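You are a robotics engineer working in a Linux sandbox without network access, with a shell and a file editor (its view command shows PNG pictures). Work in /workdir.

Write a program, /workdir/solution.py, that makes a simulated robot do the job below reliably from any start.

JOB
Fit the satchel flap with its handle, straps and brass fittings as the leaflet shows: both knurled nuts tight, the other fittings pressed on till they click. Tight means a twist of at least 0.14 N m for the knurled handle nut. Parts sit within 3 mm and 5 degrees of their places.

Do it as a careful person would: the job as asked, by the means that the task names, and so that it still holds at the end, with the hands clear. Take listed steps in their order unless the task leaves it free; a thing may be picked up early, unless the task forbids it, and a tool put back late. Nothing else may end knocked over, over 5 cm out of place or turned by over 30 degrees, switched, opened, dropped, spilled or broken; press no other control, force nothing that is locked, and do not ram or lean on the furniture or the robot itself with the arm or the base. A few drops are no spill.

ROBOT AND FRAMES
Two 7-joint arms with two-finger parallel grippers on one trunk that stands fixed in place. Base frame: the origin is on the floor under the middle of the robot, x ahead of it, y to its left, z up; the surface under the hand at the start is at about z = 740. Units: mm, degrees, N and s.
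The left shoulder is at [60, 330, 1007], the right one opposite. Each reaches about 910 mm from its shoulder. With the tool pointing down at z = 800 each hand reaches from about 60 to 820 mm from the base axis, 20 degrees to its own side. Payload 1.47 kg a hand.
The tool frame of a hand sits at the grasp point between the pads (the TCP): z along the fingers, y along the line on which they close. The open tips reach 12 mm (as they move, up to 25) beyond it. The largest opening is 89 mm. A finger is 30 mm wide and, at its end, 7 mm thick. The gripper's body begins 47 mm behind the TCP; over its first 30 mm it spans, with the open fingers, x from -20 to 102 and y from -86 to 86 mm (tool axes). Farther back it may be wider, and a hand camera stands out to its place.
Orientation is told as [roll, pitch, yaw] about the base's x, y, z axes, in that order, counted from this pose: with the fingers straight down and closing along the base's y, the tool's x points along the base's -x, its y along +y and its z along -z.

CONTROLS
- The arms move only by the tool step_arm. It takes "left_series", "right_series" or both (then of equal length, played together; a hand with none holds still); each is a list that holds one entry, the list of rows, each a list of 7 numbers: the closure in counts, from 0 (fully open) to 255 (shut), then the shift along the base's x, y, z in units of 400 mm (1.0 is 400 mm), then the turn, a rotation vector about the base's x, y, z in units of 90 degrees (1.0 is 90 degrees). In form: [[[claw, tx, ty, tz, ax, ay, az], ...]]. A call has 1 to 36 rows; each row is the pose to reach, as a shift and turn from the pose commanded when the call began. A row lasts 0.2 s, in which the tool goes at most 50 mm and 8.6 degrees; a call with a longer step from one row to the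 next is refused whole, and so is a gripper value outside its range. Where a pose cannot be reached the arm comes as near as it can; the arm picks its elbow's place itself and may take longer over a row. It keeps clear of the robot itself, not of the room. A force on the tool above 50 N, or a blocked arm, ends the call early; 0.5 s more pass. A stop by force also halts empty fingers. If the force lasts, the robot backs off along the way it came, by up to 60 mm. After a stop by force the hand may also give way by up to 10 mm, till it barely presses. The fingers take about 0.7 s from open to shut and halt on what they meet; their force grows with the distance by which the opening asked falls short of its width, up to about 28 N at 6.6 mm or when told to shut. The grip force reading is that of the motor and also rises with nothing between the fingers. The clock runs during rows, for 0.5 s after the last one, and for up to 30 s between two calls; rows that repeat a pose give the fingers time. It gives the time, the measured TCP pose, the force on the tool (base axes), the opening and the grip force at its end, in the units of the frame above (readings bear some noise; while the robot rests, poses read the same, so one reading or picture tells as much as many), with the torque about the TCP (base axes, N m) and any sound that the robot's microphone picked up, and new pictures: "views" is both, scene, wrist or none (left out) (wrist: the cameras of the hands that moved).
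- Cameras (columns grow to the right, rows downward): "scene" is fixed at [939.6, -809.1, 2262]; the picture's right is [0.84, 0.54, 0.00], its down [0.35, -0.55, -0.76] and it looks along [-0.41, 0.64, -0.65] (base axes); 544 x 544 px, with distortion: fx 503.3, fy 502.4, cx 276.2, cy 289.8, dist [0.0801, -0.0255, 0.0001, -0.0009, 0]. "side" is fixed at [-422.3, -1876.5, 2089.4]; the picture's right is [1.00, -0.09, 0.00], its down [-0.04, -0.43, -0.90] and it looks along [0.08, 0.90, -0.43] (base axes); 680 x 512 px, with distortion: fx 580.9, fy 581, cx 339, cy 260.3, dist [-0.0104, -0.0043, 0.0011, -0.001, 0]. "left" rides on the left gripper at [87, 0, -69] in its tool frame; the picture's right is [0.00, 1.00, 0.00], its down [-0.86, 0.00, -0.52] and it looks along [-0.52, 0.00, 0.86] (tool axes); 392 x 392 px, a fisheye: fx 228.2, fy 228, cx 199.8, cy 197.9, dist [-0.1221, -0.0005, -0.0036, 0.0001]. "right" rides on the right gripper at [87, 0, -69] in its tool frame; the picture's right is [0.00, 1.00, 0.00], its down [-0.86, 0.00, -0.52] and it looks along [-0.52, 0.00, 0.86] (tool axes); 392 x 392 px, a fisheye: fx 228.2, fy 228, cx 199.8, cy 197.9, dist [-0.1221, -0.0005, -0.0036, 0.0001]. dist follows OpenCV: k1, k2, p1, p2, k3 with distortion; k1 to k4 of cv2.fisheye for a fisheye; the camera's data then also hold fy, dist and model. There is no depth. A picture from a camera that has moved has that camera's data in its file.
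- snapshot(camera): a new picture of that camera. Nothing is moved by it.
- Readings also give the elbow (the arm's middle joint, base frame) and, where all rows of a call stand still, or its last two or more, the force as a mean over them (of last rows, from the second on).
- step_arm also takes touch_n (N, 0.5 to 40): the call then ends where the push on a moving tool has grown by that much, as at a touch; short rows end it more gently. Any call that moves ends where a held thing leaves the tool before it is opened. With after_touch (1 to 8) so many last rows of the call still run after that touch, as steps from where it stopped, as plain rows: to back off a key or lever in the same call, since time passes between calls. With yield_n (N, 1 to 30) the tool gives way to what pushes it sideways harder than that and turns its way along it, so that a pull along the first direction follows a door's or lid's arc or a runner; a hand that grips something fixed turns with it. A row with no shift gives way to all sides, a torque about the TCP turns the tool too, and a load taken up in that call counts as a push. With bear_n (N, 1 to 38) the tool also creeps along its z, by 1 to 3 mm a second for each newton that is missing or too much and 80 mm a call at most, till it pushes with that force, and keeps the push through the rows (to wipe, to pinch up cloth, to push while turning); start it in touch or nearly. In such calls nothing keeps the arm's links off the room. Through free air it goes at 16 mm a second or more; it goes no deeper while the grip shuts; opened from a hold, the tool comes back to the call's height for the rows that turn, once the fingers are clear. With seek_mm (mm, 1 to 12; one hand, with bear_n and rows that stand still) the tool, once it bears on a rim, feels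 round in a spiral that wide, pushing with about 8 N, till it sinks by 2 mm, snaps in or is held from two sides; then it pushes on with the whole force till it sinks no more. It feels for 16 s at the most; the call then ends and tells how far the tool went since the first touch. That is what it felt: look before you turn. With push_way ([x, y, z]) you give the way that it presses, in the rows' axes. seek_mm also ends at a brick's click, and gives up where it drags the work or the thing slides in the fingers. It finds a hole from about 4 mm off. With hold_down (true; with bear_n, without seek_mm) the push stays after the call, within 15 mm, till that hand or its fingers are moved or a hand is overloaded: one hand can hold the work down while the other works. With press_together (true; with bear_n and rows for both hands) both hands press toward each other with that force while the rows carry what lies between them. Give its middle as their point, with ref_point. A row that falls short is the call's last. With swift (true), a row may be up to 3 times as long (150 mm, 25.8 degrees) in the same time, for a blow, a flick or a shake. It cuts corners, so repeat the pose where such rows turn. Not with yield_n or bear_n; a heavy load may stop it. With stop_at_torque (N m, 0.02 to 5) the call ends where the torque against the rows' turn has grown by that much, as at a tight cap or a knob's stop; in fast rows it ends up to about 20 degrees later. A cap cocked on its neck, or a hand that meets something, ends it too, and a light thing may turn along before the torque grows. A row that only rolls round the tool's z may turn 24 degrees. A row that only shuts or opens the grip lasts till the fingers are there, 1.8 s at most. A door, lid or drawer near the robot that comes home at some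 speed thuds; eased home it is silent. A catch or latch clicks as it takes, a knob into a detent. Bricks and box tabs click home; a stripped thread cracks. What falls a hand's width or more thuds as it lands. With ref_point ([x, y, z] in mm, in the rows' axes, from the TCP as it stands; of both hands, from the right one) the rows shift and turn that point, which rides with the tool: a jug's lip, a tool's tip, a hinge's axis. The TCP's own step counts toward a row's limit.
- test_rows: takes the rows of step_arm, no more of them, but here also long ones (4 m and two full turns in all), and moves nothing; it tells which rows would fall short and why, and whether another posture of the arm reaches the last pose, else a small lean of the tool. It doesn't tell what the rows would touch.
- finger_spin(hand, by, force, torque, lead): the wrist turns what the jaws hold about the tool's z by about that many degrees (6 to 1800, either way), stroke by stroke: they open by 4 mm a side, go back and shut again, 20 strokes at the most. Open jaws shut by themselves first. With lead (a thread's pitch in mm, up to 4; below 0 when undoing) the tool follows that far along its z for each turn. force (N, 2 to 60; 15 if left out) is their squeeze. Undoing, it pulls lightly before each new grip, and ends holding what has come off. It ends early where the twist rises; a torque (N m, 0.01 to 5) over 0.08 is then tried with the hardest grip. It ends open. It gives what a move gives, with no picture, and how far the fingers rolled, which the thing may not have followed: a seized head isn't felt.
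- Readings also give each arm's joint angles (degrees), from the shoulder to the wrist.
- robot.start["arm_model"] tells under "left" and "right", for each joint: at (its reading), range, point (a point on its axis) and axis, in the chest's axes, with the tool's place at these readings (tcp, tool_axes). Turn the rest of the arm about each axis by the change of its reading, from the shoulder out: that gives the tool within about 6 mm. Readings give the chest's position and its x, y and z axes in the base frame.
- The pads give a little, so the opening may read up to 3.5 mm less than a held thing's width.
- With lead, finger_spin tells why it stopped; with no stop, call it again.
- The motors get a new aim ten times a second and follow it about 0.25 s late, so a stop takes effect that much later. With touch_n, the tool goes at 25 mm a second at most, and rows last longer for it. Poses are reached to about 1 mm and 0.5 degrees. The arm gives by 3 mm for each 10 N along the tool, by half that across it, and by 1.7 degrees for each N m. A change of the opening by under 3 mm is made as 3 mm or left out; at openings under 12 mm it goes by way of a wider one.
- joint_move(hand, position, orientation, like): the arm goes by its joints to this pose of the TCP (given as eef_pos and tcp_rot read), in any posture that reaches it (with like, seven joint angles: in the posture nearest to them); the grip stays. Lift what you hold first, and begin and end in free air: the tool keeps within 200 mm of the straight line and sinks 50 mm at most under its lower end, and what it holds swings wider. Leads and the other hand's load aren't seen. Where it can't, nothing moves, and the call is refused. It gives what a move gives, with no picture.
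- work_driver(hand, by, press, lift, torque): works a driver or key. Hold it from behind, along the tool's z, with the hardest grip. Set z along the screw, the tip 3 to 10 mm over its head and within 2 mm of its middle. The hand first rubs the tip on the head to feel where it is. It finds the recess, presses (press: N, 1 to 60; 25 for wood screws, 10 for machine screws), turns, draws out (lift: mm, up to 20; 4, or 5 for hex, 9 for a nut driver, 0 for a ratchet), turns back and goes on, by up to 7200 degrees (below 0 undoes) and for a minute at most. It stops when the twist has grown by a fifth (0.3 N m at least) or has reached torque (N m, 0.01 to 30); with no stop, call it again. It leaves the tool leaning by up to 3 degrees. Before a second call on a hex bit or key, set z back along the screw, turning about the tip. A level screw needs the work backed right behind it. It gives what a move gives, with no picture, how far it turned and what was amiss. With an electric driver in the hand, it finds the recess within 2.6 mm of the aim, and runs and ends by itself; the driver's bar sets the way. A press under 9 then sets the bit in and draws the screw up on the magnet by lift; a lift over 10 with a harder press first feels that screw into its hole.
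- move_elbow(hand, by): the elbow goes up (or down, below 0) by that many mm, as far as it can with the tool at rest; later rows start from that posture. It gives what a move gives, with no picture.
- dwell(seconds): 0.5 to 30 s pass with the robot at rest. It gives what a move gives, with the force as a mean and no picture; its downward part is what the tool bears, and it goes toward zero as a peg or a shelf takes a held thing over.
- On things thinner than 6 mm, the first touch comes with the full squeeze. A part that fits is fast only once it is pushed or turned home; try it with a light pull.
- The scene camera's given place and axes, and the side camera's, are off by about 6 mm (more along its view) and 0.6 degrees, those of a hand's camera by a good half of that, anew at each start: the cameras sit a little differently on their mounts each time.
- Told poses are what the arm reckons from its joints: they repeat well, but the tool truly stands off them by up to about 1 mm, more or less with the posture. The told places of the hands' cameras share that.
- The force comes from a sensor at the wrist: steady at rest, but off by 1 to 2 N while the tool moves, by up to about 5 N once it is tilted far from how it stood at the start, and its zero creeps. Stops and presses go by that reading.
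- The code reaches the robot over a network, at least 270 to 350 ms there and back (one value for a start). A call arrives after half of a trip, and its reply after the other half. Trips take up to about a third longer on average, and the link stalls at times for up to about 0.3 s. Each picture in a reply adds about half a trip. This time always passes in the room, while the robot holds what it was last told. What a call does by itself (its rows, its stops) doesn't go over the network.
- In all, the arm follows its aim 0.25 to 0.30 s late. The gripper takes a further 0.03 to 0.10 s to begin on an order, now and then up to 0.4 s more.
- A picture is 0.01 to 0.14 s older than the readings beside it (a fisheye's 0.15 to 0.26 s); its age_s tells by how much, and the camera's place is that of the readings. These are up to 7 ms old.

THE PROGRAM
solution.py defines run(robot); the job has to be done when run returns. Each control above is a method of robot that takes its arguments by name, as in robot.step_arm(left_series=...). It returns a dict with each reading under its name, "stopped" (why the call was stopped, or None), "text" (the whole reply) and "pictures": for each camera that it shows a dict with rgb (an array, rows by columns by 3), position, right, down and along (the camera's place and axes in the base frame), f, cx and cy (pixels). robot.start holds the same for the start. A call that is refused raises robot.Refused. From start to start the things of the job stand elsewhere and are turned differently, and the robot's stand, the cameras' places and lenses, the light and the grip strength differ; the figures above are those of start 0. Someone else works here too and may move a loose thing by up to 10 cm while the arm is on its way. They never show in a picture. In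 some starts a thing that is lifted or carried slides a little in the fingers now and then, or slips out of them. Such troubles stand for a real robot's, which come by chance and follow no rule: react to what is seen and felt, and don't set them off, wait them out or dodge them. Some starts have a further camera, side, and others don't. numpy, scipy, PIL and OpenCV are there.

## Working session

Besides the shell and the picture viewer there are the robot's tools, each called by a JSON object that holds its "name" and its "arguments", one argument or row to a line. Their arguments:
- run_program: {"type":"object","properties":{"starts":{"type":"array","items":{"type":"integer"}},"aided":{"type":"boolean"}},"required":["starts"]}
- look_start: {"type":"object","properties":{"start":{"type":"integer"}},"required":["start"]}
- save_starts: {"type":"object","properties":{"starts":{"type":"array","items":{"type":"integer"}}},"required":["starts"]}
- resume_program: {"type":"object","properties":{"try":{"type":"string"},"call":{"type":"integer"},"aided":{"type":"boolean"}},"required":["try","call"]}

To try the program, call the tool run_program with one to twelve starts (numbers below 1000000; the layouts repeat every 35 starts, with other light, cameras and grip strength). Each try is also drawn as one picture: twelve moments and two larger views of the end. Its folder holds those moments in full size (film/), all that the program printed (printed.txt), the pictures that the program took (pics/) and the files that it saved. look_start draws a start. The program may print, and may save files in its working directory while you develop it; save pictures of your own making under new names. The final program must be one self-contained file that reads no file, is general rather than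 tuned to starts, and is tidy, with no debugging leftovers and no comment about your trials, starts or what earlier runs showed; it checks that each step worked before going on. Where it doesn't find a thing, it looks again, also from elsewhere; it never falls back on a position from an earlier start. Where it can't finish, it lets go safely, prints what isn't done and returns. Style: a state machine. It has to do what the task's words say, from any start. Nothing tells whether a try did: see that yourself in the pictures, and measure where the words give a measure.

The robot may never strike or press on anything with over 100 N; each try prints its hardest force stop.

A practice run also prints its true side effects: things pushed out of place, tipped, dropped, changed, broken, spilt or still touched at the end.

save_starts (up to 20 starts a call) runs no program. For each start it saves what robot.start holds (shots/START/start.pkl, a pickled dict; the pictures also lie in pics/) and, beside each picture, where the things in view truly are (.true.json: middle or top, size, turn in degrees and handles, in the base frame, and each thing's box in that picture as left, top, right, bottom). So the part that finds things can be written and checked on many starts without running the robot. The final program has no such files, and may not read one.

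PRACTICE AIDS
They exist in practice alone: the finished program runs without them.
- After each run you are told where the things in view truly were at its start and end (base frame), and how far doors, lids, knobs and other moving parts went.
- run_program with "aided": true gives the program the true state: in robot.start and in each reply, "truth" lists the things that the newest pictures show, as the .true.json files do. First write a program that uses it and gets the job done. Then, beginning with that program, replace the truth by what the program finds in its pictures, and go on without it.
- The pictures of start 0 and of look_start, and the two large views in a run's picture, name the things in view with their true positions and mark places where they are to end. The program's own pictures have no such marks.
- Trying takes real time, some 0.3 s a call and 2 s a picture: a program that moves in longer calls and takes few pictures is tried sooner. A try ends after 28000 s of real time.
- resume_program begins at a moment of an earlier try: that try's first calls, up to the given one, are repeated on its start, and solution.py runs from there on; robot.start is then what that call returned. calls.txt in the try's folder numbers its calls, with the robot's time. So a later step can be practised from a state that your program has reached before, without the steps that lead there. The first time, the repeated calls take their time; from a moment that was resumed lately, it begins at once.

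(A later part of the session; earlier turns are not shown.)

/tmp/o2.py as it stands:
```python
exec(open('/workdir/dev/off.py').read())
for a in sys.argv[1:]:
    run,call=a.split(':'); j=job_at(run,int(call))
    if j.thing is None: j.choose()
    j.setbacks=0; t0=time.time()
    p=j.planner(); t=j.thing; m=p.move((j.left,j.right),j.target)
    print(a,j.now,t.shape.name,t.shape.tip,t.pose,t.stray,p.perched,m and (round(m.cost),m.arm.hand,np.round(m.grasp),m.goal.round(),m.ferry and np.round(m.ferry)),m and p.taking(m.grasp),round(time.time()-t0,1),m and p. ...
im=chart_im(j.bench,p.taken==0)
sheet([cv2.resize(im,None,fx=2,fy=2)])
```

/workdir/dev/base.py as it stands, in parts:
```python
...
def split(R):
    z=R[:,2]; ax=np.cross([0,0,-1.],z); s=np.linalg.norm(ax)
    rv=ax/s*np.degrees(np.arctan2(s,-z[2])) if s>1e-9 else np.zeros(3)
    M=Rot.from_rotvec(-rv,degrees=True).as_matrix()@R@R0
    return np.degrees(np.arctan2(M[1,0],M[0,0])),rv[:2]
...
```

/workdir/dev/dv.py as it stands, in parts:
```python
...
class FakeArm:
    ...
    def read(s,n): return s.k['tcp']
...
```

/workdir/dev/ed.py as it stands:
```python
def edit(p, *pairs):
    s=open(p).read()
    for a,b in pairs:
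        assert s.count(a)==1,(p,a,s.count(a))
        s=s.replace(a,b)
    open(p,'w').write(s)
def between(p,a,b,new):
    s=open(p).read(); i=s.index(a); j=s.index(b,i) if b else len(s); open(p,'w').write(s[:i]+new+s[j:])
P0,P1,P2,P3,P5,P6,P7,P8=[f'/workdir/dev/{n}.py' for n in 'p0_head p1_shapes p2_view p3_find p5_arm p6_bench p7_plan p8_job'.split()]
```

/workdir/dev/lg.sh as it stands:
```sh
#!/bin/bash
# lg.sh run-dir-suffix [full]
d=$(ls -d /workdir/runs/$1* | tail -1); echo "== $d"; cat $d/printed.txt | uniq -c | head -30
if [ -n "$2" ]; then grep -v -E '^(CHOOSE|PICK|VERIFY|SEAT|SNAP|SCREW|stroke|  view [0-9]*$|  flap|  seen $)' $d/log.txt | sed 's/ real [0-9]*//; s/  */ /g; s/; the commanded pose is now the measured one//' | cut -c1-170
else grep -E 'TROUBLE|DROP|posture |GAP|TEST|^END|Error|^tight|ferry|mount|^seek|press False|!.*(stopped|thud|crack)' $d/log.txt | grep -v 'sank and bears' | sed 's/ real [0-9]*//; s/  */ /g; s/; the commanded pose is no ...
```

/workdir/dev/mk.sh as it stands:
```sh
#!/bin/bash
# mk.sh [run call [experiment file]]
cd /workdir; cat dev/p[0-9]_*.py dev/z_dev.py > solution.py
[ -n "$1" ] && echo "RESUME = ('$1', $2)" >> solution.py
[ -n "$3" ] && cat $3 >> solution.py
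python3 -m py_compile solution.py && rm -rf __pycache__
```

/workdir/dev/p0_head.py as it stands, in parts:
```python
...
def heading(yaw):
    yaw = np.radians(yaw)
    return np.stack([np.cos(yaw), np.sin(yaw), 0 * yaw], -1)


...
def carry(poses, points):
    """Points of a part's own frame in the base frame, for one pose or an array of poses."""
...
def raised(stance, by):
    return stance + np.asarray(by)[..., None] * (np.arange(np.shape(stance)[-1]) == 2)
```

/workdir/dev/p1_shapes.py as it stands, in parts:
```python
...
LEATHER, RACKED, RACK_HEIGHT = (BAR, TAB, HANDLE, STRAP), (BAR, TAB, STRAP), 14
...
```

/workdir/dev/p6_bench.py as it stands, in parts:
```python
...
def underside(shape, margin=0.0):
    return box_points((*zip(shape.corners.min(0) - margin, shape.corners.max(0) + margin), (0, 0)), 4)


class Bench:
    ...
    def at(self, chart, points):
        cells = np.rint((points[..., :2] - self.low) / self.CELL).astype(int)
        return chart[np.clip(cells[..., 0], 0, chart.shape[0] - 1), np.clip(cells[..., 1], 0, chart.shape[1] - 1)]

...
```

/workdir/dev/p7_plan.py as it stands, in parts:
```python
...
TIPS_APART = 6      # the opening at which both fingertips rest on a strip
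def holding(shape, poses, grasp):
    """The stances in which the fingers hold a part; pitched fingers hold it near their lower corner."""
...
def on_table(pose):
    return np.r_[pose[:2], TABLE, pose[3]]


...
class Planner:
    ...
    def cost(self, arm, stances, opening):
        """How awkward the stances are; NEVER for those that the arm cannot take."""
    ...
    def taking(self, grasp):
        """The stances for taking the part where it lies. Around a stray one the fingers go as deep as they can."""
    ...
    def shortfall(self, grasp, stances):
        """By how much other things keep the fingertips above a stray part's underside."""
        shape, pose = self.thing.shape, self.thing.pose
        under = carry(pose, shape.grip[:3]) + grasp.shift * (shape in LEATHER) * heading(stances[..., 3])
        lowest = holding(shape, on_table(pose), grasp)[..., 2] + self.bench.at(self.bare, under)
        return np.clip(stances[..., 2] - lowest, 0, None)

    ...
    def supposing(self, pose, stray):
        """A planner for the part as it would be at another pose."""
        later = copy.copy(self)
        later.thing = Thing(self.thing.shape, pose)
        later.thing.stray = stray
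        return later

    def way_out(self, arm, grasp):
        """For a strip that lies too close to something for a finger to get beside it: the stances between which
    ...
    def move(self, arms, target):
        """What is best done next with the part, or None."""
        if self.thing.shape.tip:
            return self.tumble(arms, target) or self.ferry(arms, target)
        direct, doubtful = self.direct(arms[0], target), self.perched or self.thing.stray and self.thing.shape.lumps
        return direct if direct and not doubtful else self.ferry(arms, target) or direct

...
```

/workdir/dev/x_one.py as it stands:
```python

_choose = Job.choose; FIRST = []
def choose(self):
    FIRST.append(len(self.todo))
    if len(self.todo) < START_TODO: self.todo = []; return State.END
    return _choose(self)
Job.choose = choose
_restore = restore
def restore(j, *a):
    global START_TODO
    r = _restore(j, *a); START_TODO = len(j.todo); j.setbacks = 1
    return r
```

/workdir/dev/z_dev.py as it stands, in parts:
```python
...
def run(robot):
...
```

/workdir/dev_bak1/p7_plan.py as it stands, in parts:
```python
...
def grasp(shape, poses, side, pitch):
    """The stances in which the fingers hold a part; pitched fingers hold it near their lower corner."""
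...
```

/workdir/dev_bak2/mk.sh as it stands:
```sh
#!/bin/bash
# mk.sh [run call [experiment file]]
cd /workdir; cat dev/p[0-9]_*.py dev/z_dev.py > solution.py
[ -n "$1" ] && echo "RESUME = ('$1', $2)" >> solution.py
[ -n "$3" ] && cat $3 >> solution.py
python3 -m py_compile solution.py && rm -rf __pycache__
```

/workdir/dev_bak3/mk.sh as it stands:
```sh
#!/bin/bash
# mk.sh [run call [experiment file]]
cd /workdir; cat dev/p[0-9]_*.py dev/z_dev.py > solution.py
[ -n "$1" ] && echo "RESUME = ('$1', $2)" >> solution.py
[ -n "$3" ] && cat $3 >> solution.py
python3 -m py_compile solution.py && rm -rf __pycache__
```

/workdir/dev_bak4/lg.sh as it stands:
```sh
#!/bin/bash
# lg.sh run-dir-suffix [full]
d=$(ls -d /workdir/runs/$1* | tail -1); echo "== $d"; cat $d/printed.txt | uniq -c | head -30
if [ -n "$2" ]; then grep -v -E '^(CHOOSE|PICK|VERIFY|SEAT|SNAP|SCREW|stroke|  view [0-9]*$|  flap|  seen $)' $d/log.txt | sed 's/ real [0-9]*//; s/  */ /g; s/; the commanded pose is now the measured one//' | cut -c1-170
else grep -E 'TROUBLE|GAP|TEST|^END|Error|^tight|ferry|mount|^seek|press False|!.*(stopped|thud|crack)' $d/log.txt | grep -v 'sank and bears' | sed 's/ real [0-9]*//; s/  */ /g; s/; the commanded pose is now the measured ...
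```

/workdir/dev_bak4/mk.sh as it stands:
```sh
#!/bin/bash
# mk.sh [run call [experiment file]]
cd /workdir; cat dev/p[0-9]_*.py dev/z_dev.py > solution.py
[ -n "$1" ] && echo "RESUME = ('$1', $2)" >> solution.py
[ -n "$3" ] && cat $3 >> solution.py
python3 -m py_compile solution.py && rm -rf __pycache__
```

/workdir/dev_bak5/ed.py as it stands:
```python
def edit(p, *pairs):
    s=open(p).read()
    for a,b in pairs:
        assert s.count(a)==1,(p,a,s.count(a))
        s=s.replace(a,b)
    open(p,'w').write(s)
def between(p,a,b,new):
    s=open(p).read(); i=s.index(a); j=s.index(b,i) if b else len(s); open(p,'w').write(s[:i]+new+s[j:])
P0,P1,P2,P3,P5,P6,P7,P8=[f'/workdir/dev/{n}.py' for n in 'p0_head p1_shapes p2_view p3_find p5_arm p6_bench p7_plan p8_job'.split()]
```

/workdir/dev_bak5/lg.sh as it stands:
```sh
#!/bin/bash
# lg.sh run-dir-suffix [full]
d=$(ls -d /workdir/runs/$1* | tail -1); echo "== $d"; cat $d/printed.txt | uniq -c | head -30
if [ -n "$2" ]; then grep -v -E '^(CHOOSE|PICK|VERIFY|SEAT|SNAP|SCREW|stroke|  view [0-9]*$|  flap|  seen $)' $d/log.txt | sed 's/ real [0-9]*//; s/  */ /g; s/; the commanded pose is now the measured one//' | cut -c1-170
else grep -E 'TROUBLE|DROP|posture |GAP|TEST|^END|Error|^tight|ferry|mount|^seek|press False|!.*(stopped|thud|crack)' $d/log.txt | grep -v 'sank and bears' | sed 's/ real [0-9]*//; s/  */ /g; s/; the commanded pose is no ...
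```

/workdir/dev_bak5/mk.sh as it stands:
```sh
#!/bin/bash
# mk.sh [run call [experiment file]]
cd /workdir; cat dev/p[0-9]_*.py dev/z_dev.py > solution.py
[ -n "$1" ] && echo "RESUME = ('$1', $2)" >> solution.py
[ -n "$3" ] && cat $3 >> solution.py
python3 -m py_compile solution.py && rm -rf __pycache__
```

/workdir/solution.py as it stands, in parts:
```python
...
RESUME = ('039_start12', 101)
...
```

View /tmp/a.png

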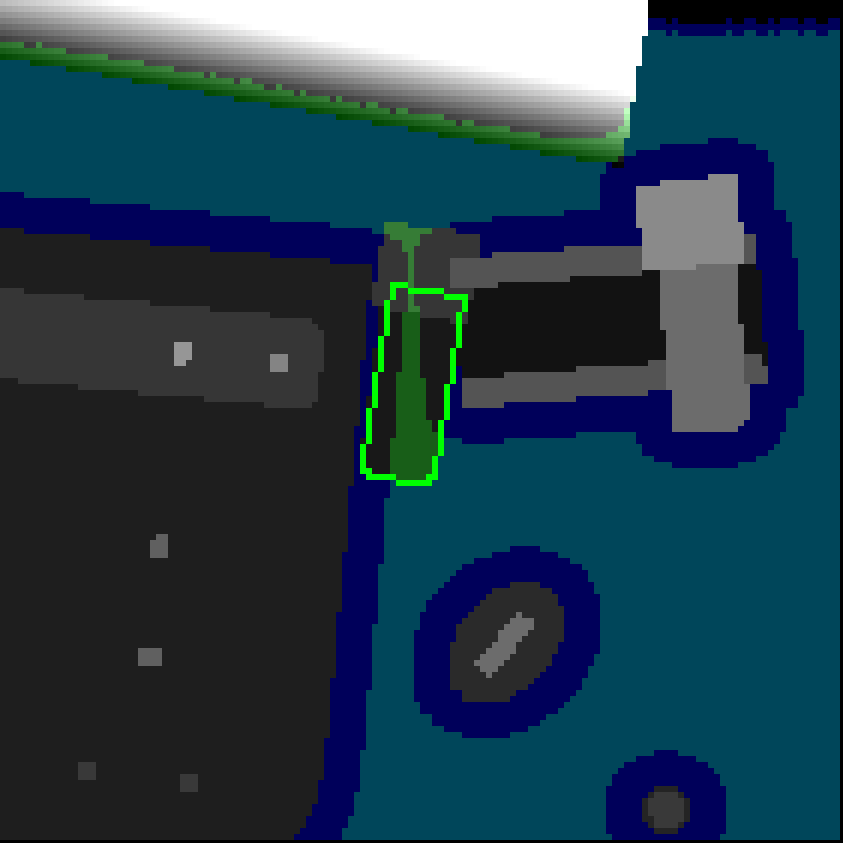

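```bash
cd /workdir; python3 - <<'E'
exec(open('/workdir/dev/ed.py').read())
between(P7,"    def way_out(","    def move(",'''    def way_out(self, arm, grasp):
        """For a strip that lies too close to something for a finger to get beside it: the stances through which
        fingertips on its middle drag it clear, or at least clearer. Otherwise None."""
        bench, shape, pose = self.bench, self.thing.shape, self.thing.pose
        if shape not in RACKED or not self.thing.stray or self.shortfall(grasp, self.taking(grasp)) < 3:
            return None
        floor, clearer = bench.at(self.bare, carry(pose, underside(shape))).min(), None
        start = raised(holding(shape, on_table(pose), grasp._replace(shift=0)), floor + 3.5)
        for length, way in itertools.product((18, 30, 50, 75), range(0, 360, 15)):
            shifts = np.outer(np.linspace(0, length, 7), np.r_[heading(pose[3] + way), 0, 0, 0])
            beneath = bench.at(self.tight, carry(pose + shifts[:, :4], underside(shape)))
            overlaps = np.clip(beneath - floor, 0, None).sum(1)
            if overlaps.max() <= 1.2 * overlaps[0] and self.cost(arm, start + shifts, TIPS_APART).max() < 2 * self.EASY:
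                later = self.supposing(pose + (1 - 5 / length) * shifts[-1, :4], True)
                if later.shortfall(grasp, later.taking(grasp)) < 1:
                    return start + shifts
                if clearer is None and overlaps[-1] < 0.65 * overlaps[0]:
                    clearer = start + shifts
        return clearer

''')
E
python3 /tmp/o2.py 036_start16:167 039_start12:101; dev/mk.sh 039_start12 101 dev/x_one.py; grep -n "call 101 \|call 9[0-9] " runs/039_start12/log.txt
```

```text
036_start16:167 pick ring tab 0 [731.45 117.18 740.    -8.82] True True (62, 'left', array([  0.,   0., -21.,   0.,   0.]), array([648.,  26., 740.,   0.]), array([  0.,   0., -21.,   0.,   0.])) [697.85 122.4  770.03  -8.82   0.     0.  ] 0.3 [[718.6  119.18 768.67  -8.82   0.     0.  ]
 [688.96 123.78 768.67  -8.82   0.     0.  ]]
039_start12:101 pick handle bar 0 [ 666.9   181.14  740.   -100.21] True True (49, 'left', array([0., 0., 0., 0., 0.]), array([553., 404., 740.,  20.]), array([0., 0., 0., 0., 0.])) [ 666.9   181.14  769.77 -100.21    0.      0.  ] 0.5 [[ 666.9   181.14  768.47 -100.21    0.      0.  ]
 [ 680.65  169.51  768.47 -100.21    0.      0.  ]]
87:APPROACH call 91 t 264 real 614 handle bar
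91:PICK call 93 t 270 real 621 handle bar
94:RECOVER call 95 t 277 real 625 handle bar
95:SEARCH call 97 t 280 real 627 handle bar
98:APPROACH call 99 t 285 real 635 handle bar
102:PICK call 101 t 292 real 644 handle bar
```

```bash
cd /workdir; dev/mk.sh 039_start12 99 dev/x_one.py
```

```text
(no output)
```

{"name": "resume_program", "arguments": {
  "try": "039_start12",
  "call": 99,
  "aided": true
}}

```text
start 12: the program ran to its end; ended at 383 s after 36 calls; force stops 0; side effects: none; picture: runs/041_start12/film.png
truly, at the start (base frame, mm): satchel flap middle [545.0, 197.0, 753.0], turned -99.0 degrees; handle bar middle [438.0, 435.0, 756.0], turned 15.0 degrees; pointed strap middle [424.0, 493.0, 756.0], turned -75.0 degrees; pointed strap middle [408.0, 551.0, 756.0], turned -75.0 degrees; ring tab middle [614.0, -20.0, 758.0], turned 0.0 degrees; ring tab middle [614.0, -80.0, 758.0], turned 0.0 degrees; rolled handle middle [355.0, 164.0, 765.0], turned 112.0 degrees; knurled handle nut middle [370.0, -82.0, 748.0], turned -47.0 degrees; strap keeper middle [410.0, -220.0, 744.0], turned -11.0 degrees; knurled handle nut middle [479.0, -149.0, 748.0], turned 27.0 degrees; strap keeper middle [489.0, -211.0, 744.0], turned -134.0 degrees; rivet cap middle [461.0, -78.0, 745.0], turned 46.0 degrees; rivet cap middle [369.0, -28.0, 745.0], turned -158.0 degrees; rivet cap middle [521.0, -65.0, 745.0], turned -104.0 degrees; rivet cap middle [507.0, -18.0, 745.0], turned -134.0 degrees; rivet cap middle [432.0, -9.0, 745.0], turned 50.0 degrees
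truly, at the end (base frame, mm): satchel flap middle [545.0, 197.0, 753.0], turned -99.0 degrees; handle bar middle [614.0, 186.0, 747.0], turned -99.0 degrees; pointed strap middle [424.0, 493.0, 756.0], turned -75.0 degrees; pointed strap middle [408.0, 551.0, 756.0], turned -75.0 degrees; ring tab middle [614.0, -20.0, 758.0], turned 0.0 degrees; ring tab middle [614.0, -80.0, 758.0], turned 0.0 degrees; rolled handle middle [355.0, 164.0, 765.0], turned 112.0 degrees; knurled handle nut middle [370.0, -82.0, 748.0], turned -47.0 degrees; strap keeper middle [410.0, -220.0, 744.0], turned -11.0 degrees; knurled handle nut middle [479.0, -149.0, 748.0], turned 27.0 degrees; strap keeper middle [489.0, -211.0, 744.0], turned -134.0 degrees; oval turn lock middle [324.0, -223.0, 749.0], turned 32.0 degrees; name card frame middle [646.0, -160.0, 744.0], turned 61.0 degrees; satchel leaflet middle [833.0, 271.0, 873.0], turned -95.0 degrees; tab rest middle [612.0, -50.0, 747.0], turned -90.0 degrees; thumb nut middle [400.0, -615.0, 747.0], turned -90.0 degrees
```

```bash
cd /workdir; dev/lg.sh 041_start12 | tail -5; grep -n "call 14[0-9] " runs/039_start1/log.txt;  grep -n "call 69[0-9] " runs/039_start19/log.txt; cat > dev/mkr.sh <<'E'
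#!/bin/bash
# mkr.sh run:call ... : one build that resumes any of them (told apart by the time)
cd /workdir; cat dev/p[0-9]_*.py dev/z_dev.py dev/x_one.py > solution.py
python3 - "$@" >> solution.py <<'P'
import sys,re
T={}
for a in sys.argv[1:]:
    r,c=a.split(':'); T[float(re.findall(rf'call {c} t (\d+)',open(f'/workdir/runs/{r}/log.txt').read())[0])]=(r,int(c))
print(f"_run = run\ndef run(robot):\n    global RESUME\n    T = {T}; RESUME = T[min(T, key=lambda t: abs(t - robot.start['time']))]\n    _run(robot)")
P
python3 -m py_compile solution.py && rm -rf __pycache__
E
chmod +x dev/mkr.sh; dev/mkr.sh 039_start1:146 039_start14:199 039_start19:696; tail -4 solution.py
```

```text
== /workdir/runs/041_start12
 move 53 left 0.0 0.0 64.0 0.0 0.0 ferry0 tip0 [595. 474. 740. 300.] [ 667.2 181.5 740. -100.1] J [12. 40. 10.]
 move 26 left 0.0 0.0 64.0 0.0 0.0 ferry0 tip0 [637. 474. 740. 100.] [ 683.7 179.5 740. -101.2] J [11. 44. 12.]
END 135 382.8 210 todo 0 cpu 11 MB 227
152:RECOVER call 141 t 380 real 803 rolled handle
153:SEARCH call 144 t 384 real 809 rolled handle
156:APPROACH call 146 t 389 real 819 rolled handle
158:RECOVER call 146 t 389 real 826 rolled handle
159:SEARCH call 148 t 402 real 837 rolled handle
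654:PICK call 692 t 1628 real 2592 strap keeper
657:RECOVER call 696 t 1638 real 2601 strap keeper
658:SEARCH call 699 t 1643 real 2603 strap keeper
def run(robot):
    global RESUME
    T = {389.0: ('039_start1', 146), 558.0: ('039_start14', 199), 1638.0: ('039_start19', 696)}; RESUME = T[min(T, key=lambda t: abs(t - robot.start['time']))]
    _run(robot)
```

{"name": "resume_program", "arguments": {
  "try": "039_start1",
  "call": 146,
  "aided": true
}}

```text
start 1: the program ran to its end; ended at 500 s after 39 calls; force stops 0; side effects: none; picture: runs/042_start1/film.png
truly, at the start (base frame, mm): satchel flap middle [648.0, 294.0, 753.0], turned -91.0 degrees; handle bar middle [636.0, 522.0, 756.0], turned -10.0 degrees; pointed strap middle [647.0, 581.0, 756.0], turned -100.0 degrees; pointed strap middle [657.0, 640.0, 756.0], turned -100.0 degrees; ring tab middle [716.0, 63.0, 758.0], turned 8.0 degrees; ring tab middle [724.0, 3.0, 758.0], turned 8.0 degrees; rolled handle middle [462.0, 321.0, 765.0], turned 86.0 degrees; knurled handle nut middle [627.0, -186.0, 748.0], turned -162.0 degrees; strap keeper middle [501.0, 127.0, 744.0], turned -177.0 degrees; knurled handle nut middle [877.0, -52.0, 748.0], turned -97.0 degrees; strap keeper middle [676.0, -114.0, 744.0], turned 32.0 degrees; rivet cap middle [422.0, 129.0, 745.0], turned 38.0 degrees; rivet cap middle [547.0, -212.0, 745.0], turned 119.0 degrees; rivet cap middle [503.0, 161.0, 745.0], turned 12.0 degrees; oval turn lock middle [506.0, 1.0, 749.0], turned -95.0 degrees; name card frame middle [552.0, -141.0, 744.0], turned -3.0 degrees
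truly, at the end (base frame, mm): satchel flap middle [648.0, 294.0, 753.0], turned -91.0 degrees; handle bar middle [718.0, 293.0, 747.0], turned -91.0 degrees; pointed strap middle [647.0, 581.0, 756.0], turned -100.0 degrees; pointed strap middle [657.0, 640.0, 756.0], turned -100.0 degrees; ring tab middle [716.0, 178.0, 753.0], turned -91.0 degrees; ring tab middle [720.0, 408.0, 753.0], turned 89.0 degrees; rolled handle middle [718.0, 293.0, 778.0], turned 89.0 degrees; knurled handle nut middle [627.0, -186.0, 748.0], turned -162.0 degrees; strap keeper middle [501.0, 127.0, 744.0], turned -177.0 degrees; knurled handle nut middle [877.0, -52.0, 748.0], turned -97.0 degrees; strap keeper middle [676.0, -114.0, 744.0], turned 32.0 degrees; rivet cap middle [756.0, -52.0, 745.0], turned 96.0 degrees; rivet cap middle [422.0, 129.0, 745.0], turned 38.0 degrees; rivet cap middle [503.0, 161.0, 745.0], turned 12.0 degrees; rivet cap middle [626.0, 114.0, 745.0], turned -136.0 degrees; oval turn lock middle [506.0, 1.0, 749.0], turned -95.0 degrees
```

{"name": "resume_program", "arguments": {
  "try": "039_start14",
  "call": 199,
  "aided": true
}}

```text
start 14: the program ran to its end; ended at 704 s after 53 calls; force stops 0; side effects: none; picture: runs/043_start14/film.png
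truly, at the start (base frame, mm): satchel flap middle [663.0, 241.0, 753.0], turned -86.0 degrees; handle bar middle [613.0, 460.0, 756.0], turned -6.0 degrees; pointed strap middle [620.0, 519.0, 756.0], turned -96.0 degrees; pointed strap middle [627.0, 579.0, 756.0], turned -96.0 degrees; ring tab middle [696.0, 13.0, 758.0], turned 0.0 degrees; ring tab middle [696.0, -47.0, 758.0], turned 0.0 degrees; rolled handle middle [449.0, 310.0, 765.0], turned -90.0 degrees; knurled handle nut middle [492.0, 33.0, 748.0], turned -6.0 degrees; strap keeper middle [774.0, -144.0, 744.0], turned 33.0 degrees; knurled handle nut middle [514.0, -144.0, 748.0], turned -18.0 degrees; strap keeper middle [811.0, 20.0, 744.0], turned -54.0 degrees; rivet cap middle [417.0, 73.0, 745.0], turned 67.0 degrees; rivet cap middle [490.0, 237.0, 745.0], turned 122.0 degrees; rivet cap middle [497.0, -191.0, 745.0], turned 33.0 degrees; rivet cap middle [460.0, 106.0, 745.0], turned -3.0 degrees; rivet cap middle [399.0, 215.0, 745.0], turned 131.0 degrees
truly, at the end (base frame, mm): satchel flap middle [663.0, 241.0, 753.0], turned -86.0 degrees; handle bar middle [733.0, 245.0, 747.0], turned -86.0 degrees; pointed strap middle [620.0, 519.0, 756.0], turned -96.0 degrees; pointed strap middle [627.0, 579.0, 756.0], turned -96.0 degrees; ring tab middle [740.0, 131.0, 753.0], turned -86.0 degrees; ring tab middle [726.0, 359.0, 753.0], turned 94.0 degrees; rolled handle middle [733.0, 245.0, 778.0], turned -86.0 degrees; knurled handle nut middle [492.0, 33.0, 748.0], turned -6.0 degrees; strap keeper middle [774.0, -144.0, 744.0], turned 33.0 degrees; knurled handle nut middle [514.0, -144.0, 748.0], turned -18.0 degrees; strap keeper middle [811.0, 20.0, 744.0], turned -54.0 degrees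; rivet cap middle [490.0, 237.0, 745.0], turned 122.0 degrees; rivet cap middle [460.0, 106.0, 745.0], turned -3.0 degrees; rivet cap middle [399.0, 215.0, 745.0], turned 131.0 degrees; rivet cap middle [621.0, 15.0, 745.0], turned -127.0 degrees; oval turn lock middle [442.0, -105.0, 749.0], turned 115.0 degrees
```

```bash
cd /workdir; dev/lg.sh 042_start1 | tail -8; dev/lg.sh 043_start14 | tail -8; rm -rf dev_bak6; cp -r dev dev_bak6; dev/mk.sh; df -h /workdir | tail -1
```

```text
== /workdir/runs/042_start1
 move 12 left 0.0 0.0 -10.0 0.0 0.0 ferry0 tip90 [485. 303. 740. 80.] [ 625.9 310.9 747. -254.9] J [ 20. 26. -18.]
 move 45 left 0.0 0.0 0.0 -12.0 0.0 ferry0.0 tip90 [485. 555. 740. 60.] [484.2 304.1 740. 71.2] J [ 14. -6. -13.]
END 185 499.4 291 todo 0 cpu 28 MB 216
 move 3 left 0.0 0.0 1.0 0.0 0.0 ferry0 tip0 [506. 615. 740. 20.] [500. 640.5 740. 22.4] J [-23. 21. -13.]
 GAP 233 -3 [-23.0, 21.0, -13.0] [501.0, 641.0, 854.0]
 GAP 236 4 [-24.0, 24.0, -12.0] [501.0, 641.0, 824.0]
 GAP 237 11 [-22.0, 24.0, -11.0] [506.0, 616.0, 807.0]
 GAP 239 3 [-21.0, 20.0, -12.0] [507.0, 616.0, 845.0]
 GAP 242 1 [-21.0, 19.0, -12.0] [506.0, 615.0, 855.0]
 GAP 245 5 [-22.0, 22.0, -12.0] [504.0, 614.0, 828.0]
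END 252 703.9 395 todo 0 cpu 32 MB 216
/dev/vda        252G  5.0G   77G   7% /
```

{"name": "run_program", "arguments": {
  "starts": [36,41,46,49,51,53,38,40],
  "aided": true
}}

```text
start 36: the program ran to its end; ended at 1275 s after 525 calls; force stops 0; side effects: none; picture: runs/044_start36/film.png
truly, at the start (base frame, mm): satchel flap middle [648.0, 294.0, 753.0], turned -91.0 degrees; handle bar middle [635.0, 522.0, 756.0], turned -10.0 degrees; pointed strap middle [647.0, 581.0, 756.0], turned -100.0 degrees; pointed strap middle [657.0, 640.0, 756.0], turned -100.0 degrees; ring tab middle [716.0, 63.0, 758.0], turned 8.0 degrees; ring tab middle [724.0, 3.0, 758.0], turned 8.0 degrees; rolled handle middle [462.0, 321.0, 765.0], turned 86.0 degrees; knurled handle nut middle [627.0, -186.0, 748.0], turned -162.0 degrees; strap keeper middle [501.0, 127.0, 744.0], turned -177.0 degrees; knurled handle nut middle [877.0, -52.0, 748.0], turned -97.0 degrees; strap keeper middle [676.0, -114.0, 744.0], turned 32.0 degrees; rivet cap middle [422.0, 129.0, 745.0], turned 38.0 degrees; rivet cap middle [547.0, -212.0, 745.0], turned 119.0 degrees; oval turn lock middle [506.0, 1.0, 749.0], turned -95.0 degrees; name card frame middle [552.0, -141.0, 744.0], turned -3.0 degrees; paint roller middle [560.0, -270.0, 764.0], turned -90.0 degrees
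truly, at the end (base frame, mm): satchel flap middle [631.0, 294.0, 753.0], turned -91.0 degrees; handle bar middle [701.0, 292.0, 747.0], turned -91.0 degrees; pointed strap middle [571.0, 210.0, 747.0], turned -91.0 degrees; pointed strap middle [575.0, 380.0, 747.0], turned -91.0 degrees; ring tab middle [698.0, 178.0, 753.0], turned -91.0 degrees; ring tab middle [705.0, 407.0, 753.0], turned 87.0 degrees; rolled handle middle [701.0, 293.0, 778.0], turned -92.0 degrees; knurled handle nut middle [699.0, 206.0, 765.0], turned -40.0 degrees; strap keeper middle [557.0, 211.0, 750.0], turned 88.0 degrees; knurled handle nut middle [703.0, 378.0, 765.0], turned 88.0 degrees; strap keeper middle [561.0, 381.0, 750.0], turned 87.0 degrees; rivet cap middle [601.0, 380.0, 754.0], turned 156.0 degrees; rivet cap middle [698.0, 174.0, 758.0], turned -99.0 degrees; rivet cap middle [704.0, 410.0, 758.0], turned -168.0 degrees; rivet cap middle [634.0, 209.0, 754.0], turned -136.0 degrees; rivet cap middle [597.0, 210.0, 754.0], turned -127.0 degrees
seat: the strap keeper does not go on its posts
set_down: the part slipped out of the fingers

start 41: the program ran to its end; ended at 1189 s after 487 calls; force stops 0; side effects: none; picture: runs/044_start41/film.png
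truly, at the start (base frame, mm): satchel flap middle [589.0, 268.0, 753.0], turned -90.0 degrees; handle bar middle [512.0, 532.0, 756.0], turned -9.0 degrees; pointed strap middle [522.0, 591.0, 756.0], turned -99.0 degrees; pointed strap middle [532.0, 650.0, 756.0], turned -99.0 degrees; ring tab middle [656.0, 23.0, 758.0], turned -9.0 degrees; ring tab middle [647.0, -36.0, 758.0], turned -9.0 degrees; rolled handle middle [408.0, 354.0, 765.0], turned 85.0 degrees; knurled handle nut middle [591.0, -101.0, 748.0], turned 11.0 degrees; strap keeper middle [778.0, -21.0, 744.0], turned 155.0 degrees; knurled handle nut middle [782.0, -179.0, 748.0], turned 36.0 degrees; strap keeper middle [725.0, 38.0, 744.0], turned -71.0 degrees; rivet cap middle [485.0, 98.0, 745.0], turned -64.0 degrees; rivet cap middle [612.0, -192.0, 745.0], turned -31.0 degrees; rivet cap middle [363.0, 106.0, 745.0], turned 41.0 degrees; rivet cap middle [436.0, 179.0, 745.0], turned 145.0 degrees; rivet cap middle [684.0, 86.0, 745.0], turned 65.0 degrees
truly, at the end (base frame, mm): satchel flap middle [582.0, 267.0, 753.0], turned -92.0 degrees; handle bar middle [651.0, 265.0, 747.0], turned -92.0 degrees; pointed strap middle [520.0, 183.0, 747.0], turned -91.0 degrees; pointed strap middle [526.0, 353.0, 747.0], turned -91.0 degrees; ring tab middle [647.0, 151.0, 753.0], turned -92.0 degrees; ring tab middle [655.0, 379.0, 753.0], turned 88.0 degrees; rolled handle middle [651.0, 265.0, 778.0], turned -92.0 degrees; knurled handle nut middle [649.0, 178.0, 765.0], turned 112.0 degrees; strap keeper middle [513.0, 354.0, 750.0], turned -91.0 degrees; knurled handle nut middle [654.0, 350.0, 765.0], turned 128.0 degrees; strap keeper middle [507.0, 184.0, 750.0], turned -92.0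 degrees; rivet cap middle [584.0, 182.0, 754.0], turned -41.0 degrees; rivet cap middle [552.0, 353.0, 754.0], turned 75.0 degrees; rivet cap middle [648.0, 147.0, 758.0], turned -96.0 degrees; rivet cap middle [656.0, 382.0, 758.0], turned 10.0 degrees; rivet cap middle [589.0, 352.0, 754.0], turned 109.0 degrees

start 46: the program ran to its end; ended at 1379 s after 575 calls; force stops 0; side effects: none; picture: runs/044_start46/film.png
truly, at the start (base frame, mm): satchel flap middle [713.0, 347.0, 753.0], turned -91.0 degrees; handle bar middle [718.0, 585.0, 756.0], turned 15.0 degrees; pointed strap middle [703.0, 643.0, 756.0], turned -75.0 degrees; pointed strap middle [687.0, 701.0, 756.0], turned -75.0 degrees; ring tab middle [694.0, 118.0, 758.0], turned -35.0 degrees; ring tab middle [659.0, 69.0, 758.0], turned -35.0 degrees; rolled handle middle [550.0, 423.0, 765.0], turned -87.0 degrees; knurled handle nut middle [433.0, 388.0, 748.0], turned 128.0 degrees; strap keeper middle [831.0, 160.0, 744.0], turned -60.0 degrees; knurled handle nut middle [726.0, -93.0, 748.0], turned -67.0 degrees; strap keeper middle [633.0, -43.0, 744.0], turned 64.0 degrees; rivet cap middle [481.0, -20.0, 745.0], turned 65.0 degrees; rivet cap middle [504.0, 378.0, 745.0], turned -105.0 degrees; rivet cap middle [479.0, 316.0, 745.0], turned 123.0 degrees; rivet cap middle [473.0, 272.0, 745.0], turned 123.0 degrees; rivet cap middle [811.0, -73.0, 745.0], turned -43.0 degrees
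truly, at the end (base frame, mm): satchel flap middle [679.0, 360.0, 753.0], turned -90.0 degrees; handle bar middle [749.0, 360.0, 747.0], turned 89.0 degrees; pointed strap middle [620.0, 275.0, 747.0], turned -90.0 degrees; pointed strap middle [621.0, 445.0, 747.0], turned -90.0 degrees; ring tab middle [750.0, 474.0, 753.0], turned 90.0 degrees; ring tab middle [747.0, 246.0, 753.0], turned -91.0 degrees; rolled handle middle [749.0, 361.0, 778.0], turned -91.0 degrees; knurled handle nut middle [748.0, 274.0, 765.0], turned -13.0 degrees; strap keeper middle [608.0, 446.0, 750.0], turned 89.0 degrees; knurled handle nut middle [750.0, 446.0, 765.0], turned 103.0 degrees; strap keeper middle [606.0, 276.0, 750.0], turned 90.0 degrees; rivet cap middle [646.0, 276.0, 754.0], turned 111.0 degrees; rivet cap middle [750.0, 478.0, 758.0], turned -70.0 degrees; rivet cap middle [748.0, 242.0, 758.0], turned 121.0 degrees; rivet cap middle [648.0, 446.0, 754.0], turned -96.0 degrees; rivet cap middle [685.0, 445.0, 754.0], turned -63.0 degrees
verify: the pointed strap does not sit at its place
align: the flap is not where it was
pick: the fingers did not close on the rivet cap

start 49: the program ran to its end; ended at 1232 s after 508 calls; force stops 0; side effects: none; picture: runs/044_start49/film.png
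truly, at the start (base frame, mm): satchel flap middle [663.0, 241.0, 753.0], turned -86.0 degrees; handle bar middle [613.0, 460.0, 756.0], turned -6.0 degrees; pointed strap middle [620.0, 519.0, 756.0], turned -96.0 degrees; pointed strap middle [627.0, 579.0, 756.0], turned -96.0 degrees; ring tab middle [696.0, 13.0, 758.0], turned 0.0 degrees; ring tab middle [696.0, -47.0, 758.0], turned 0.0 degrees; rolled handle middle [449.0, 310.0, 765.0], turned -90.0 degrees; knurled handle nut middle [492.0, 33.0, 748.0], turned -6.0 degrees; strap keeper middle [774.0, -144.0, 744.0], turned 33.0 degrees; knurled handle nut middle [514.0, -144.0, 748.0], turned -18.0 degrees; strap keeper middle [811.0, 20.0, 744.0], turned -54.0 degrees; rivet cap middle [417.0, 73.0, 745.0], turned 67.0 degrees; rivet cap middle [490.0, 237.0, 745.0], turned 122.0 degrees; rivet cap middle [497.0, -191.0, 745.0], turned 33.0 degrees; rivet cap middle [460.0, 106.0, 745.0], turned -3.0 degrees; rivet cap middle [399.0, 215.0, 745.0], turned 131.0 degrees
truly, at the end (base frame, mm): satchel flap middle [654.0, 239.0, 753.0], turned -87.0 degrees; handle bar middle [723.0, 243.0, 747.0], turned -87.0 degrees; pointed strap middle [600.0, 152.0, 747.0], turned -88.0 degrees; pointed strap middle [591.0, 320.0, 747.0], turned -86.0 degrees; ring tab middle [729.0, 129.0, 753.0], turned -87.0 degrees; ring tab middle [718.0, 357.0, 753.0], turned 93.0 degrees; rolled handle middle [723.0, 243.0, 778.0], turned -87.0 degrees; knurled handle nut middle [728.0, 157.0, 765.0], turned 80.0 degrees; strap keeper middle [577.0, 320.0, 750.0], turned 93.0 degrees; knurled handle nut middle [719.0, 329.0, 765.0], turned 136.0 degrees; strap keeper middle [586.0, 151.0, 750.0], turned -87.0 degrees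; rivet cap middle [663.0, 155.0, 754.0], turned 88.0 degrees; rivet cap middle [717.0, 361.0, 758.0], turned 158.0 degrees; rivet cap middle [617.0, 322.0, 754.0], turned 76.0 degrees; rivet cap middle [626.0, 153.0, 754.0], turned 12.0 degrees; rivet cap middle [730.0, 125.0, 758.0], turned 151.0 degrees
align: the part slipped out of the fingers
align: the part slipped out of the fingers

start 51: the program ran to its end; ended at 1153 s after 460 calls; force stops 1, the hardest at 50 N; side effects: none; picture: runs/044_start51/film.png
truly, at the start (base frame, mm): satchel flap middle [671.0, 287.0, 753.0], turned -96.0 degrees; handle bar middle [648.0, 500.0, 756.0], turned 12.0 degrees; pointed strap middle [637.0, 559.0, 756.0], turned -78.0 degrees; pointed strap middle [624.0, 618.0, 756.0], turned -78.0 degrees; ring tab middle [742.0, 82.0, 758.0], turned 5.0 degrees; ring tab middle [747.0, 22.0, 758.0], turned 5.0 degrees; rolled handle middle [486.0, 328.0, 765.0], turned -85.0 degrees; knurled handle nut middle [869.0, -37.0, 748.0], turned 148.0 degrees; strap keeper middle [523.0, 97.0, 744.0], turned 18.0 degrees; knurled handle nut middle [758.0, -98.0, 748.0], turned -165.0 degrees; strap keeper middle [457.0, 157.0, 744.0], turned 83.0 degrees; rivet cap middle [494.0, 39.0, 745.0], turned -82.0 degrees; oval turn lock middle [636.0, 87.0, 749.0], turned -39.0 degrees; name card frame middle [526.0, -84.0, 744.0], turned 34.0 degrees; paint roller middle [610.0, -270.0, 764.0], turned -90.0 degrees; roller cradle middle [610.0, -270.0, 754.0], turned -90.0 degrees
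truly, at the end (base frame, mm): satchel flap middle [515.0, 625.0, 760.0], turned -41.0 degrees; handle bar middle [562.0, 678.0, 759.0], turned -41.0 degrees; pointed strap middle [658.0, 599.0, 752.0], turned -132.0 degrees; pointed strap middle [646.0, 671.0, 752.0], turned -106.0 degrees; ring tab middle [647.0, 603.0, 773.0], turned -41.0 degrees; ring tab middle [475.0, 753.0, 758.0], turned 139.0 degrees; rolled handle middle [559.0, 678.0, 789.0], turned 139.0 degrees; knurled handle nut middle [495.0, 735.0, 775.0], turned -132.0 degrees; strap keeper middle [523.0, 97.0, 744.0], turned 18.0 degrees; knurled handle nut middle [624.0, 622.0, 782.0], turned -2.0 degrees; strap keeper middle [457.0, 157.0, 744.0], turned 83.0 degrees; rivet cap middle [678.0, -98.0, 745.0], turned -17.0 degrees; rivet cap middle [720.0, -189.0, 745.0], turned 18.0 degrees; rivet cap middle [581.0, 32.0, 745.0], turned -46.0 degrees; rivet cap middle [844.0, -177.0, 745.0], turned 75.0 degrees; rivet cap middle [630.0, -90.0, 745.0], turned -62.0 degrees
align: the part slipped out of the fingers
align: the part slipped out of the fingers
set_down: stopped in row 15 (left hand): the arm was blocked (forearm on something outside); the commanded pose is now the measured one
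verify: the ring tab does not sit at its place
screw: the nut has come off its post
verify: the flap is not where it was
verify: the knurled handle nut does not sit at its place
pick: the fingers met something above the knurled handle nut
set_down: the left arm fell short of its aim
pick: the fingers met something above the knurled handle nut
pick: the fingers met something above the knurled handle nut
pick: the fingers met something above the knurled handle nut
survey: the leaflet is not to be seen
survey: stopped in row 9 (left hand): the arm was blocked (forearm on something outside); the commanded pose is now the measured one
survey: stopped in row 4 (left hand): the arm was blocked; the commanded pose is now the measured one
survey: the leaflet is not to be seen
not done: knurled handle nut
not done: pointed strap
not done: pointed strap
not done: rivet cap
not done: rivet cap
not done: rivet cap
not done: rivet cap
not done: rivet cap
not done: rivet cap
not done: strap keeper
not done: strap keeper
not done: name card frame
not done: oval turn lock

start 53: the program ran to its end; ended at 1305 s after 541 calls; force stops 0; side effects: none; picture: runs/044_start53/film.png
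truly, at the start (base frame, mm): satchel flap middle [662.0, 231.0, 753.0], turned -90.0 degrees; handle bar middle [615.0, 444.0, 756.0], turned -12.0 degrees; pointed strap middle [629.0, 503.0, 756.0], turned -102.0 degrees; pointed strap middle [641.0, 561.0, 756.0], turned -102.0 degrees; ring tab middle [720.0, 27.0, 758.0], turned -29.0 degrees; ring tab middle [691.0, -25.0, 758.0], turned -29.0 degrees; rolled handle middle [470.0, 8.0, 765.0], turned -98.0 degrees; knurled handle nut middle [519.0, -177.0, 748.0], turned -178.0 degrees; strap keeper middle [523.0, 108.0, 744.0], turned 106.0 degrees; knurled handle nut middle [399.0, -52.0, 748.0], turned 148.0 degrees; strap keeper middle [884.0, -67.0, 744.0], turned 26.0 degrees; rivet cap middle [558.0, -135.0, 745.0], turned 135.0 degrees; rivet cap middle [505.0, -123.0, 745.0], turned -62.0 degrees; rivet cap middle [425.0, -170.0, 745.0], turned 138.0 degrees; oval turn lock middle [597.0, -241.0, 749.0], turned -8.0 degrees; name card frame middle [583.0, -44.0, 744.0], turned -12.0 degrees
truly, at the end (base frame, mm): satchel flap middle [653.0, 230.0, 753.0], turned -92.0 degrees; handle bar middle [723.0, 228.0, 747.0], turned -92.0 degrees; pointed strap middle [592.0, 147.0, 747.0], turned -92.0 degrees; pointed strap middle [598.0, 317.0, 747.0], turned -92.0 degrees; ring tab middle [729.0, 342.0, 753.0], turned 88.0 degrees; ring tab middle [718.0, 114.0, 753.0], turned -93.0 degrees; rolled handle middle [723.0, 228.0, 778.0], turned -92.0 degrees; knurled handle nut middle [727.0, 314.0, 765.0], turned -64.0 degrees; strap keeper middle [578.0, 148.0, 750.0], turned 87.0 degrees; knurled handle nut middle [720.0, 142.0, 765.0], turned -111.0 degrees; strap keeper middle [585.0, 318.0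, 750.0], turned -92.0 degrees; rivet cap middle [618.0, 147.0, 754.0], turned -169.0 degrees; rivet cap middle [655.0, 145.0, 754.0], turned 163.0 degrees; rivet cap middle [625.0, 317.0, 754.0], turned 44.0 degrees; rivet cap middle [728.0, 346.0, 758.0], turned 97.0 degrees; rivet cap middle [719.0, 110.0, 758.0], turned 109.0 degrees
pick: the fingers did not close on the rivet cap
set_down: the part slipped out of the fingers

start 38: the program ran to its end; ended at 1182 s after 494 calls; force stops 0; side effects: none; picture: runs/044_start38/film.png
truly, at the start (base frame, mm): satchel flap middle [662.0, 236.0, 753.0], turned -93.0 degrees; handle bar middle [622.0, 484.0, 756.0], turned 0.0 degrees; pointed strap middle [623.0, 544.0, 756.0], turned -90.0 degrees; pointed strap middle [623.0, 604.0, 756.0], turned -90.0 degrees; ring tab middle [669.0, -18.0, 758.0], turned 3.0 degrees; ring tab middle [672.0, -77.0, 758.0], turned 3.0 degrees; rolled handle middle [462.0, 349.0, 765.0], turned 63.0 degrees; knurled handle nut middle [699.0, 52.0, 748.0], turned 127.0 degrees; strap keeper middle [695.0, -142.0, 744.0], turned 132.0 degrees; knurled handle nut middle [485.0, -160.0, 748.0], turned -30.0 degrees; strap keeper middle [549.0, -144.0, 744.0], turned 63.0 degrees; rivet cap middle [609.0, 56.0, 745.0], turned -134.0 degrees; rivet cap middle [507.0, 144.0, 745.0], turned 8.0 degrees; rivet cap middle [533.0, -55.0, 745.0], turned 157.0 degrees; rivet cap middle [470.0, -86.0, 745.0], turned -42.0 degrees; rivet cap middle [407.0, -27.0, 745.0], turned 102.0 degrees
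truly, at the end (base frame, mm): satchel flap middle [646.0, 253.0, 753.0], turned -94.0 degrees; handle bar middle [716.0, 249.0, 747.0], turned -94.0 degrees; pointed strap middle [582.0, 172.0, 747.0], turned -94.0 degrees; pointed strap middle [593.0, 341.0, 747.0], turned -93.0 degrees; ring tab middle [708.0, 135.0, 753.0], turned -94.0 degrees; ring tab middle [724.0, 363.0, 753.0], turned 86.0 degrees; rolled handle middle [716.0, 249.0, 778.0], turned -94.0 degrees; knurled handle nut middle [722.0, 334.0, 765.0], turned 151.0 degrees; strap keeper middle [580.0, 343.0, 750.0], turned -94.0 degrees; knurled handle nut middle [710.0, 163.0, 765.0], turned -25.0 degrees; strap keeper middle [569.0, 173.0, 750.0], turned 86.0 degrees; rivet cap middle [620.0, 340.0, 754.0], turned -40.0 degrees; rivet cap middle [708.0, 131.0, 758.0], turned -129.0 degrees; rivet cap middle [609.0, 170.0, 754.0], turned -176.0 degrees; rivet cap middle [645.0, 168.0, 754.0], turned -16.0 degrees; rivet cap middle [724.0, 366.0, 758.0], turned -70.0 degrees
align: the part slipped out of the fingers

start 40: the program ran to its end; ended at 1202 s after 496 calls; force stops 0; side effects: none; picture: runs/044_start40/film.png
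truly, at the start (base frame, mm): satchel flap middle [546.0, 278.0, 753.0], turned -88.0 degrees; handle bar middle [511.0, 534.0, 756.0], turned -11.0 degrees; pointed strap middle [524.0, 592.0, 756.0], turned -101.0 degrees; pointed strap middle [535.0, 651.0, 756.0], turned -101.0 degrees; ring tab middle [611.0, 69.0, 758.0], turned 12.0 degrees; ring tab middle [624.0, 10.0, 758.0], turned 12.0 degrees; rolled handle middle [377.0, 321.0, 765.0], turned 92.0 degrees; knurled handle nut middle [456.0, 14.0, 748.0], turned -108.0 degrees; strap keeper middle [456.0, -135.0, 744.0], turned -7.0 degrees; knurled handle nut middle [431.0, -40.0, 748.0], turned 134.0 degrees; strap keeper middle [515.0, -183.0, 744.0], turned 139.0 degrees; rivet cap middle [324.0, 307.0, 745.0], turned -30.0 degrees; rivet cap middle [390.0, 104.0, 745.0], turned 8.0 degrees; rivet cap middle [391.0, 164.0, 745.0], turned 38.0 degrees; rivet cap middle [511.0, 54.0, 745.0], turned 131.0 degrees; rivet cap middle [486.0, -39.0, 745.0], turned 60.0 degrees
truly, at the end (base frame, mm): satchel flap middle [546.0, 287.0, 753.0], turned -88.0 degrees; handle bar middle [616.0, 290.0, 747.0], turned -88.0 degrees; pointed strap middle [491.0, 199.0, 747.0], turned -87.0 degrees; pointed strap middle [484.0, 368.0, 747.0], turned -87.0 degrees; ring tab middle [620.0, 175.0, 753.0], turned -88.0 degrees; ring tab middle [612.0, 404.0, 753.0], turned 92.0 degrees; rolled handle middle [616.0, 290.0, 778.0], turned 92.0 degrees; knurled handle nut middle [620.0, 204.0, 765.0], turned -5.0 degrees; strap keeper middle [478.0, 199.0, 750.0], turned -88.0 degrees; knurled handle nut middle [613.0, 375.0, 765.0], turned 85.0 degrees; strap keeper middle [471.0, 369.0, 750.0], turned -88.0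 degrees; rivet cap middle [621.0, 172.0, 758.0], turned 121.0 degrees; rivet cap middle [555.0, 202.0, 754.0], turned -4.0 degrees; rivet cap middle [611.0, 407.0, 758.0], turned 70.0 degrees; rivet cap middle [518.0, 200.0, 754.0], turned 146.0 degrees; rivet cap middle [511.0, 370.0, 754.0], turned 113.0 degrees
pick: the fingers did not close on the strap keeper
```

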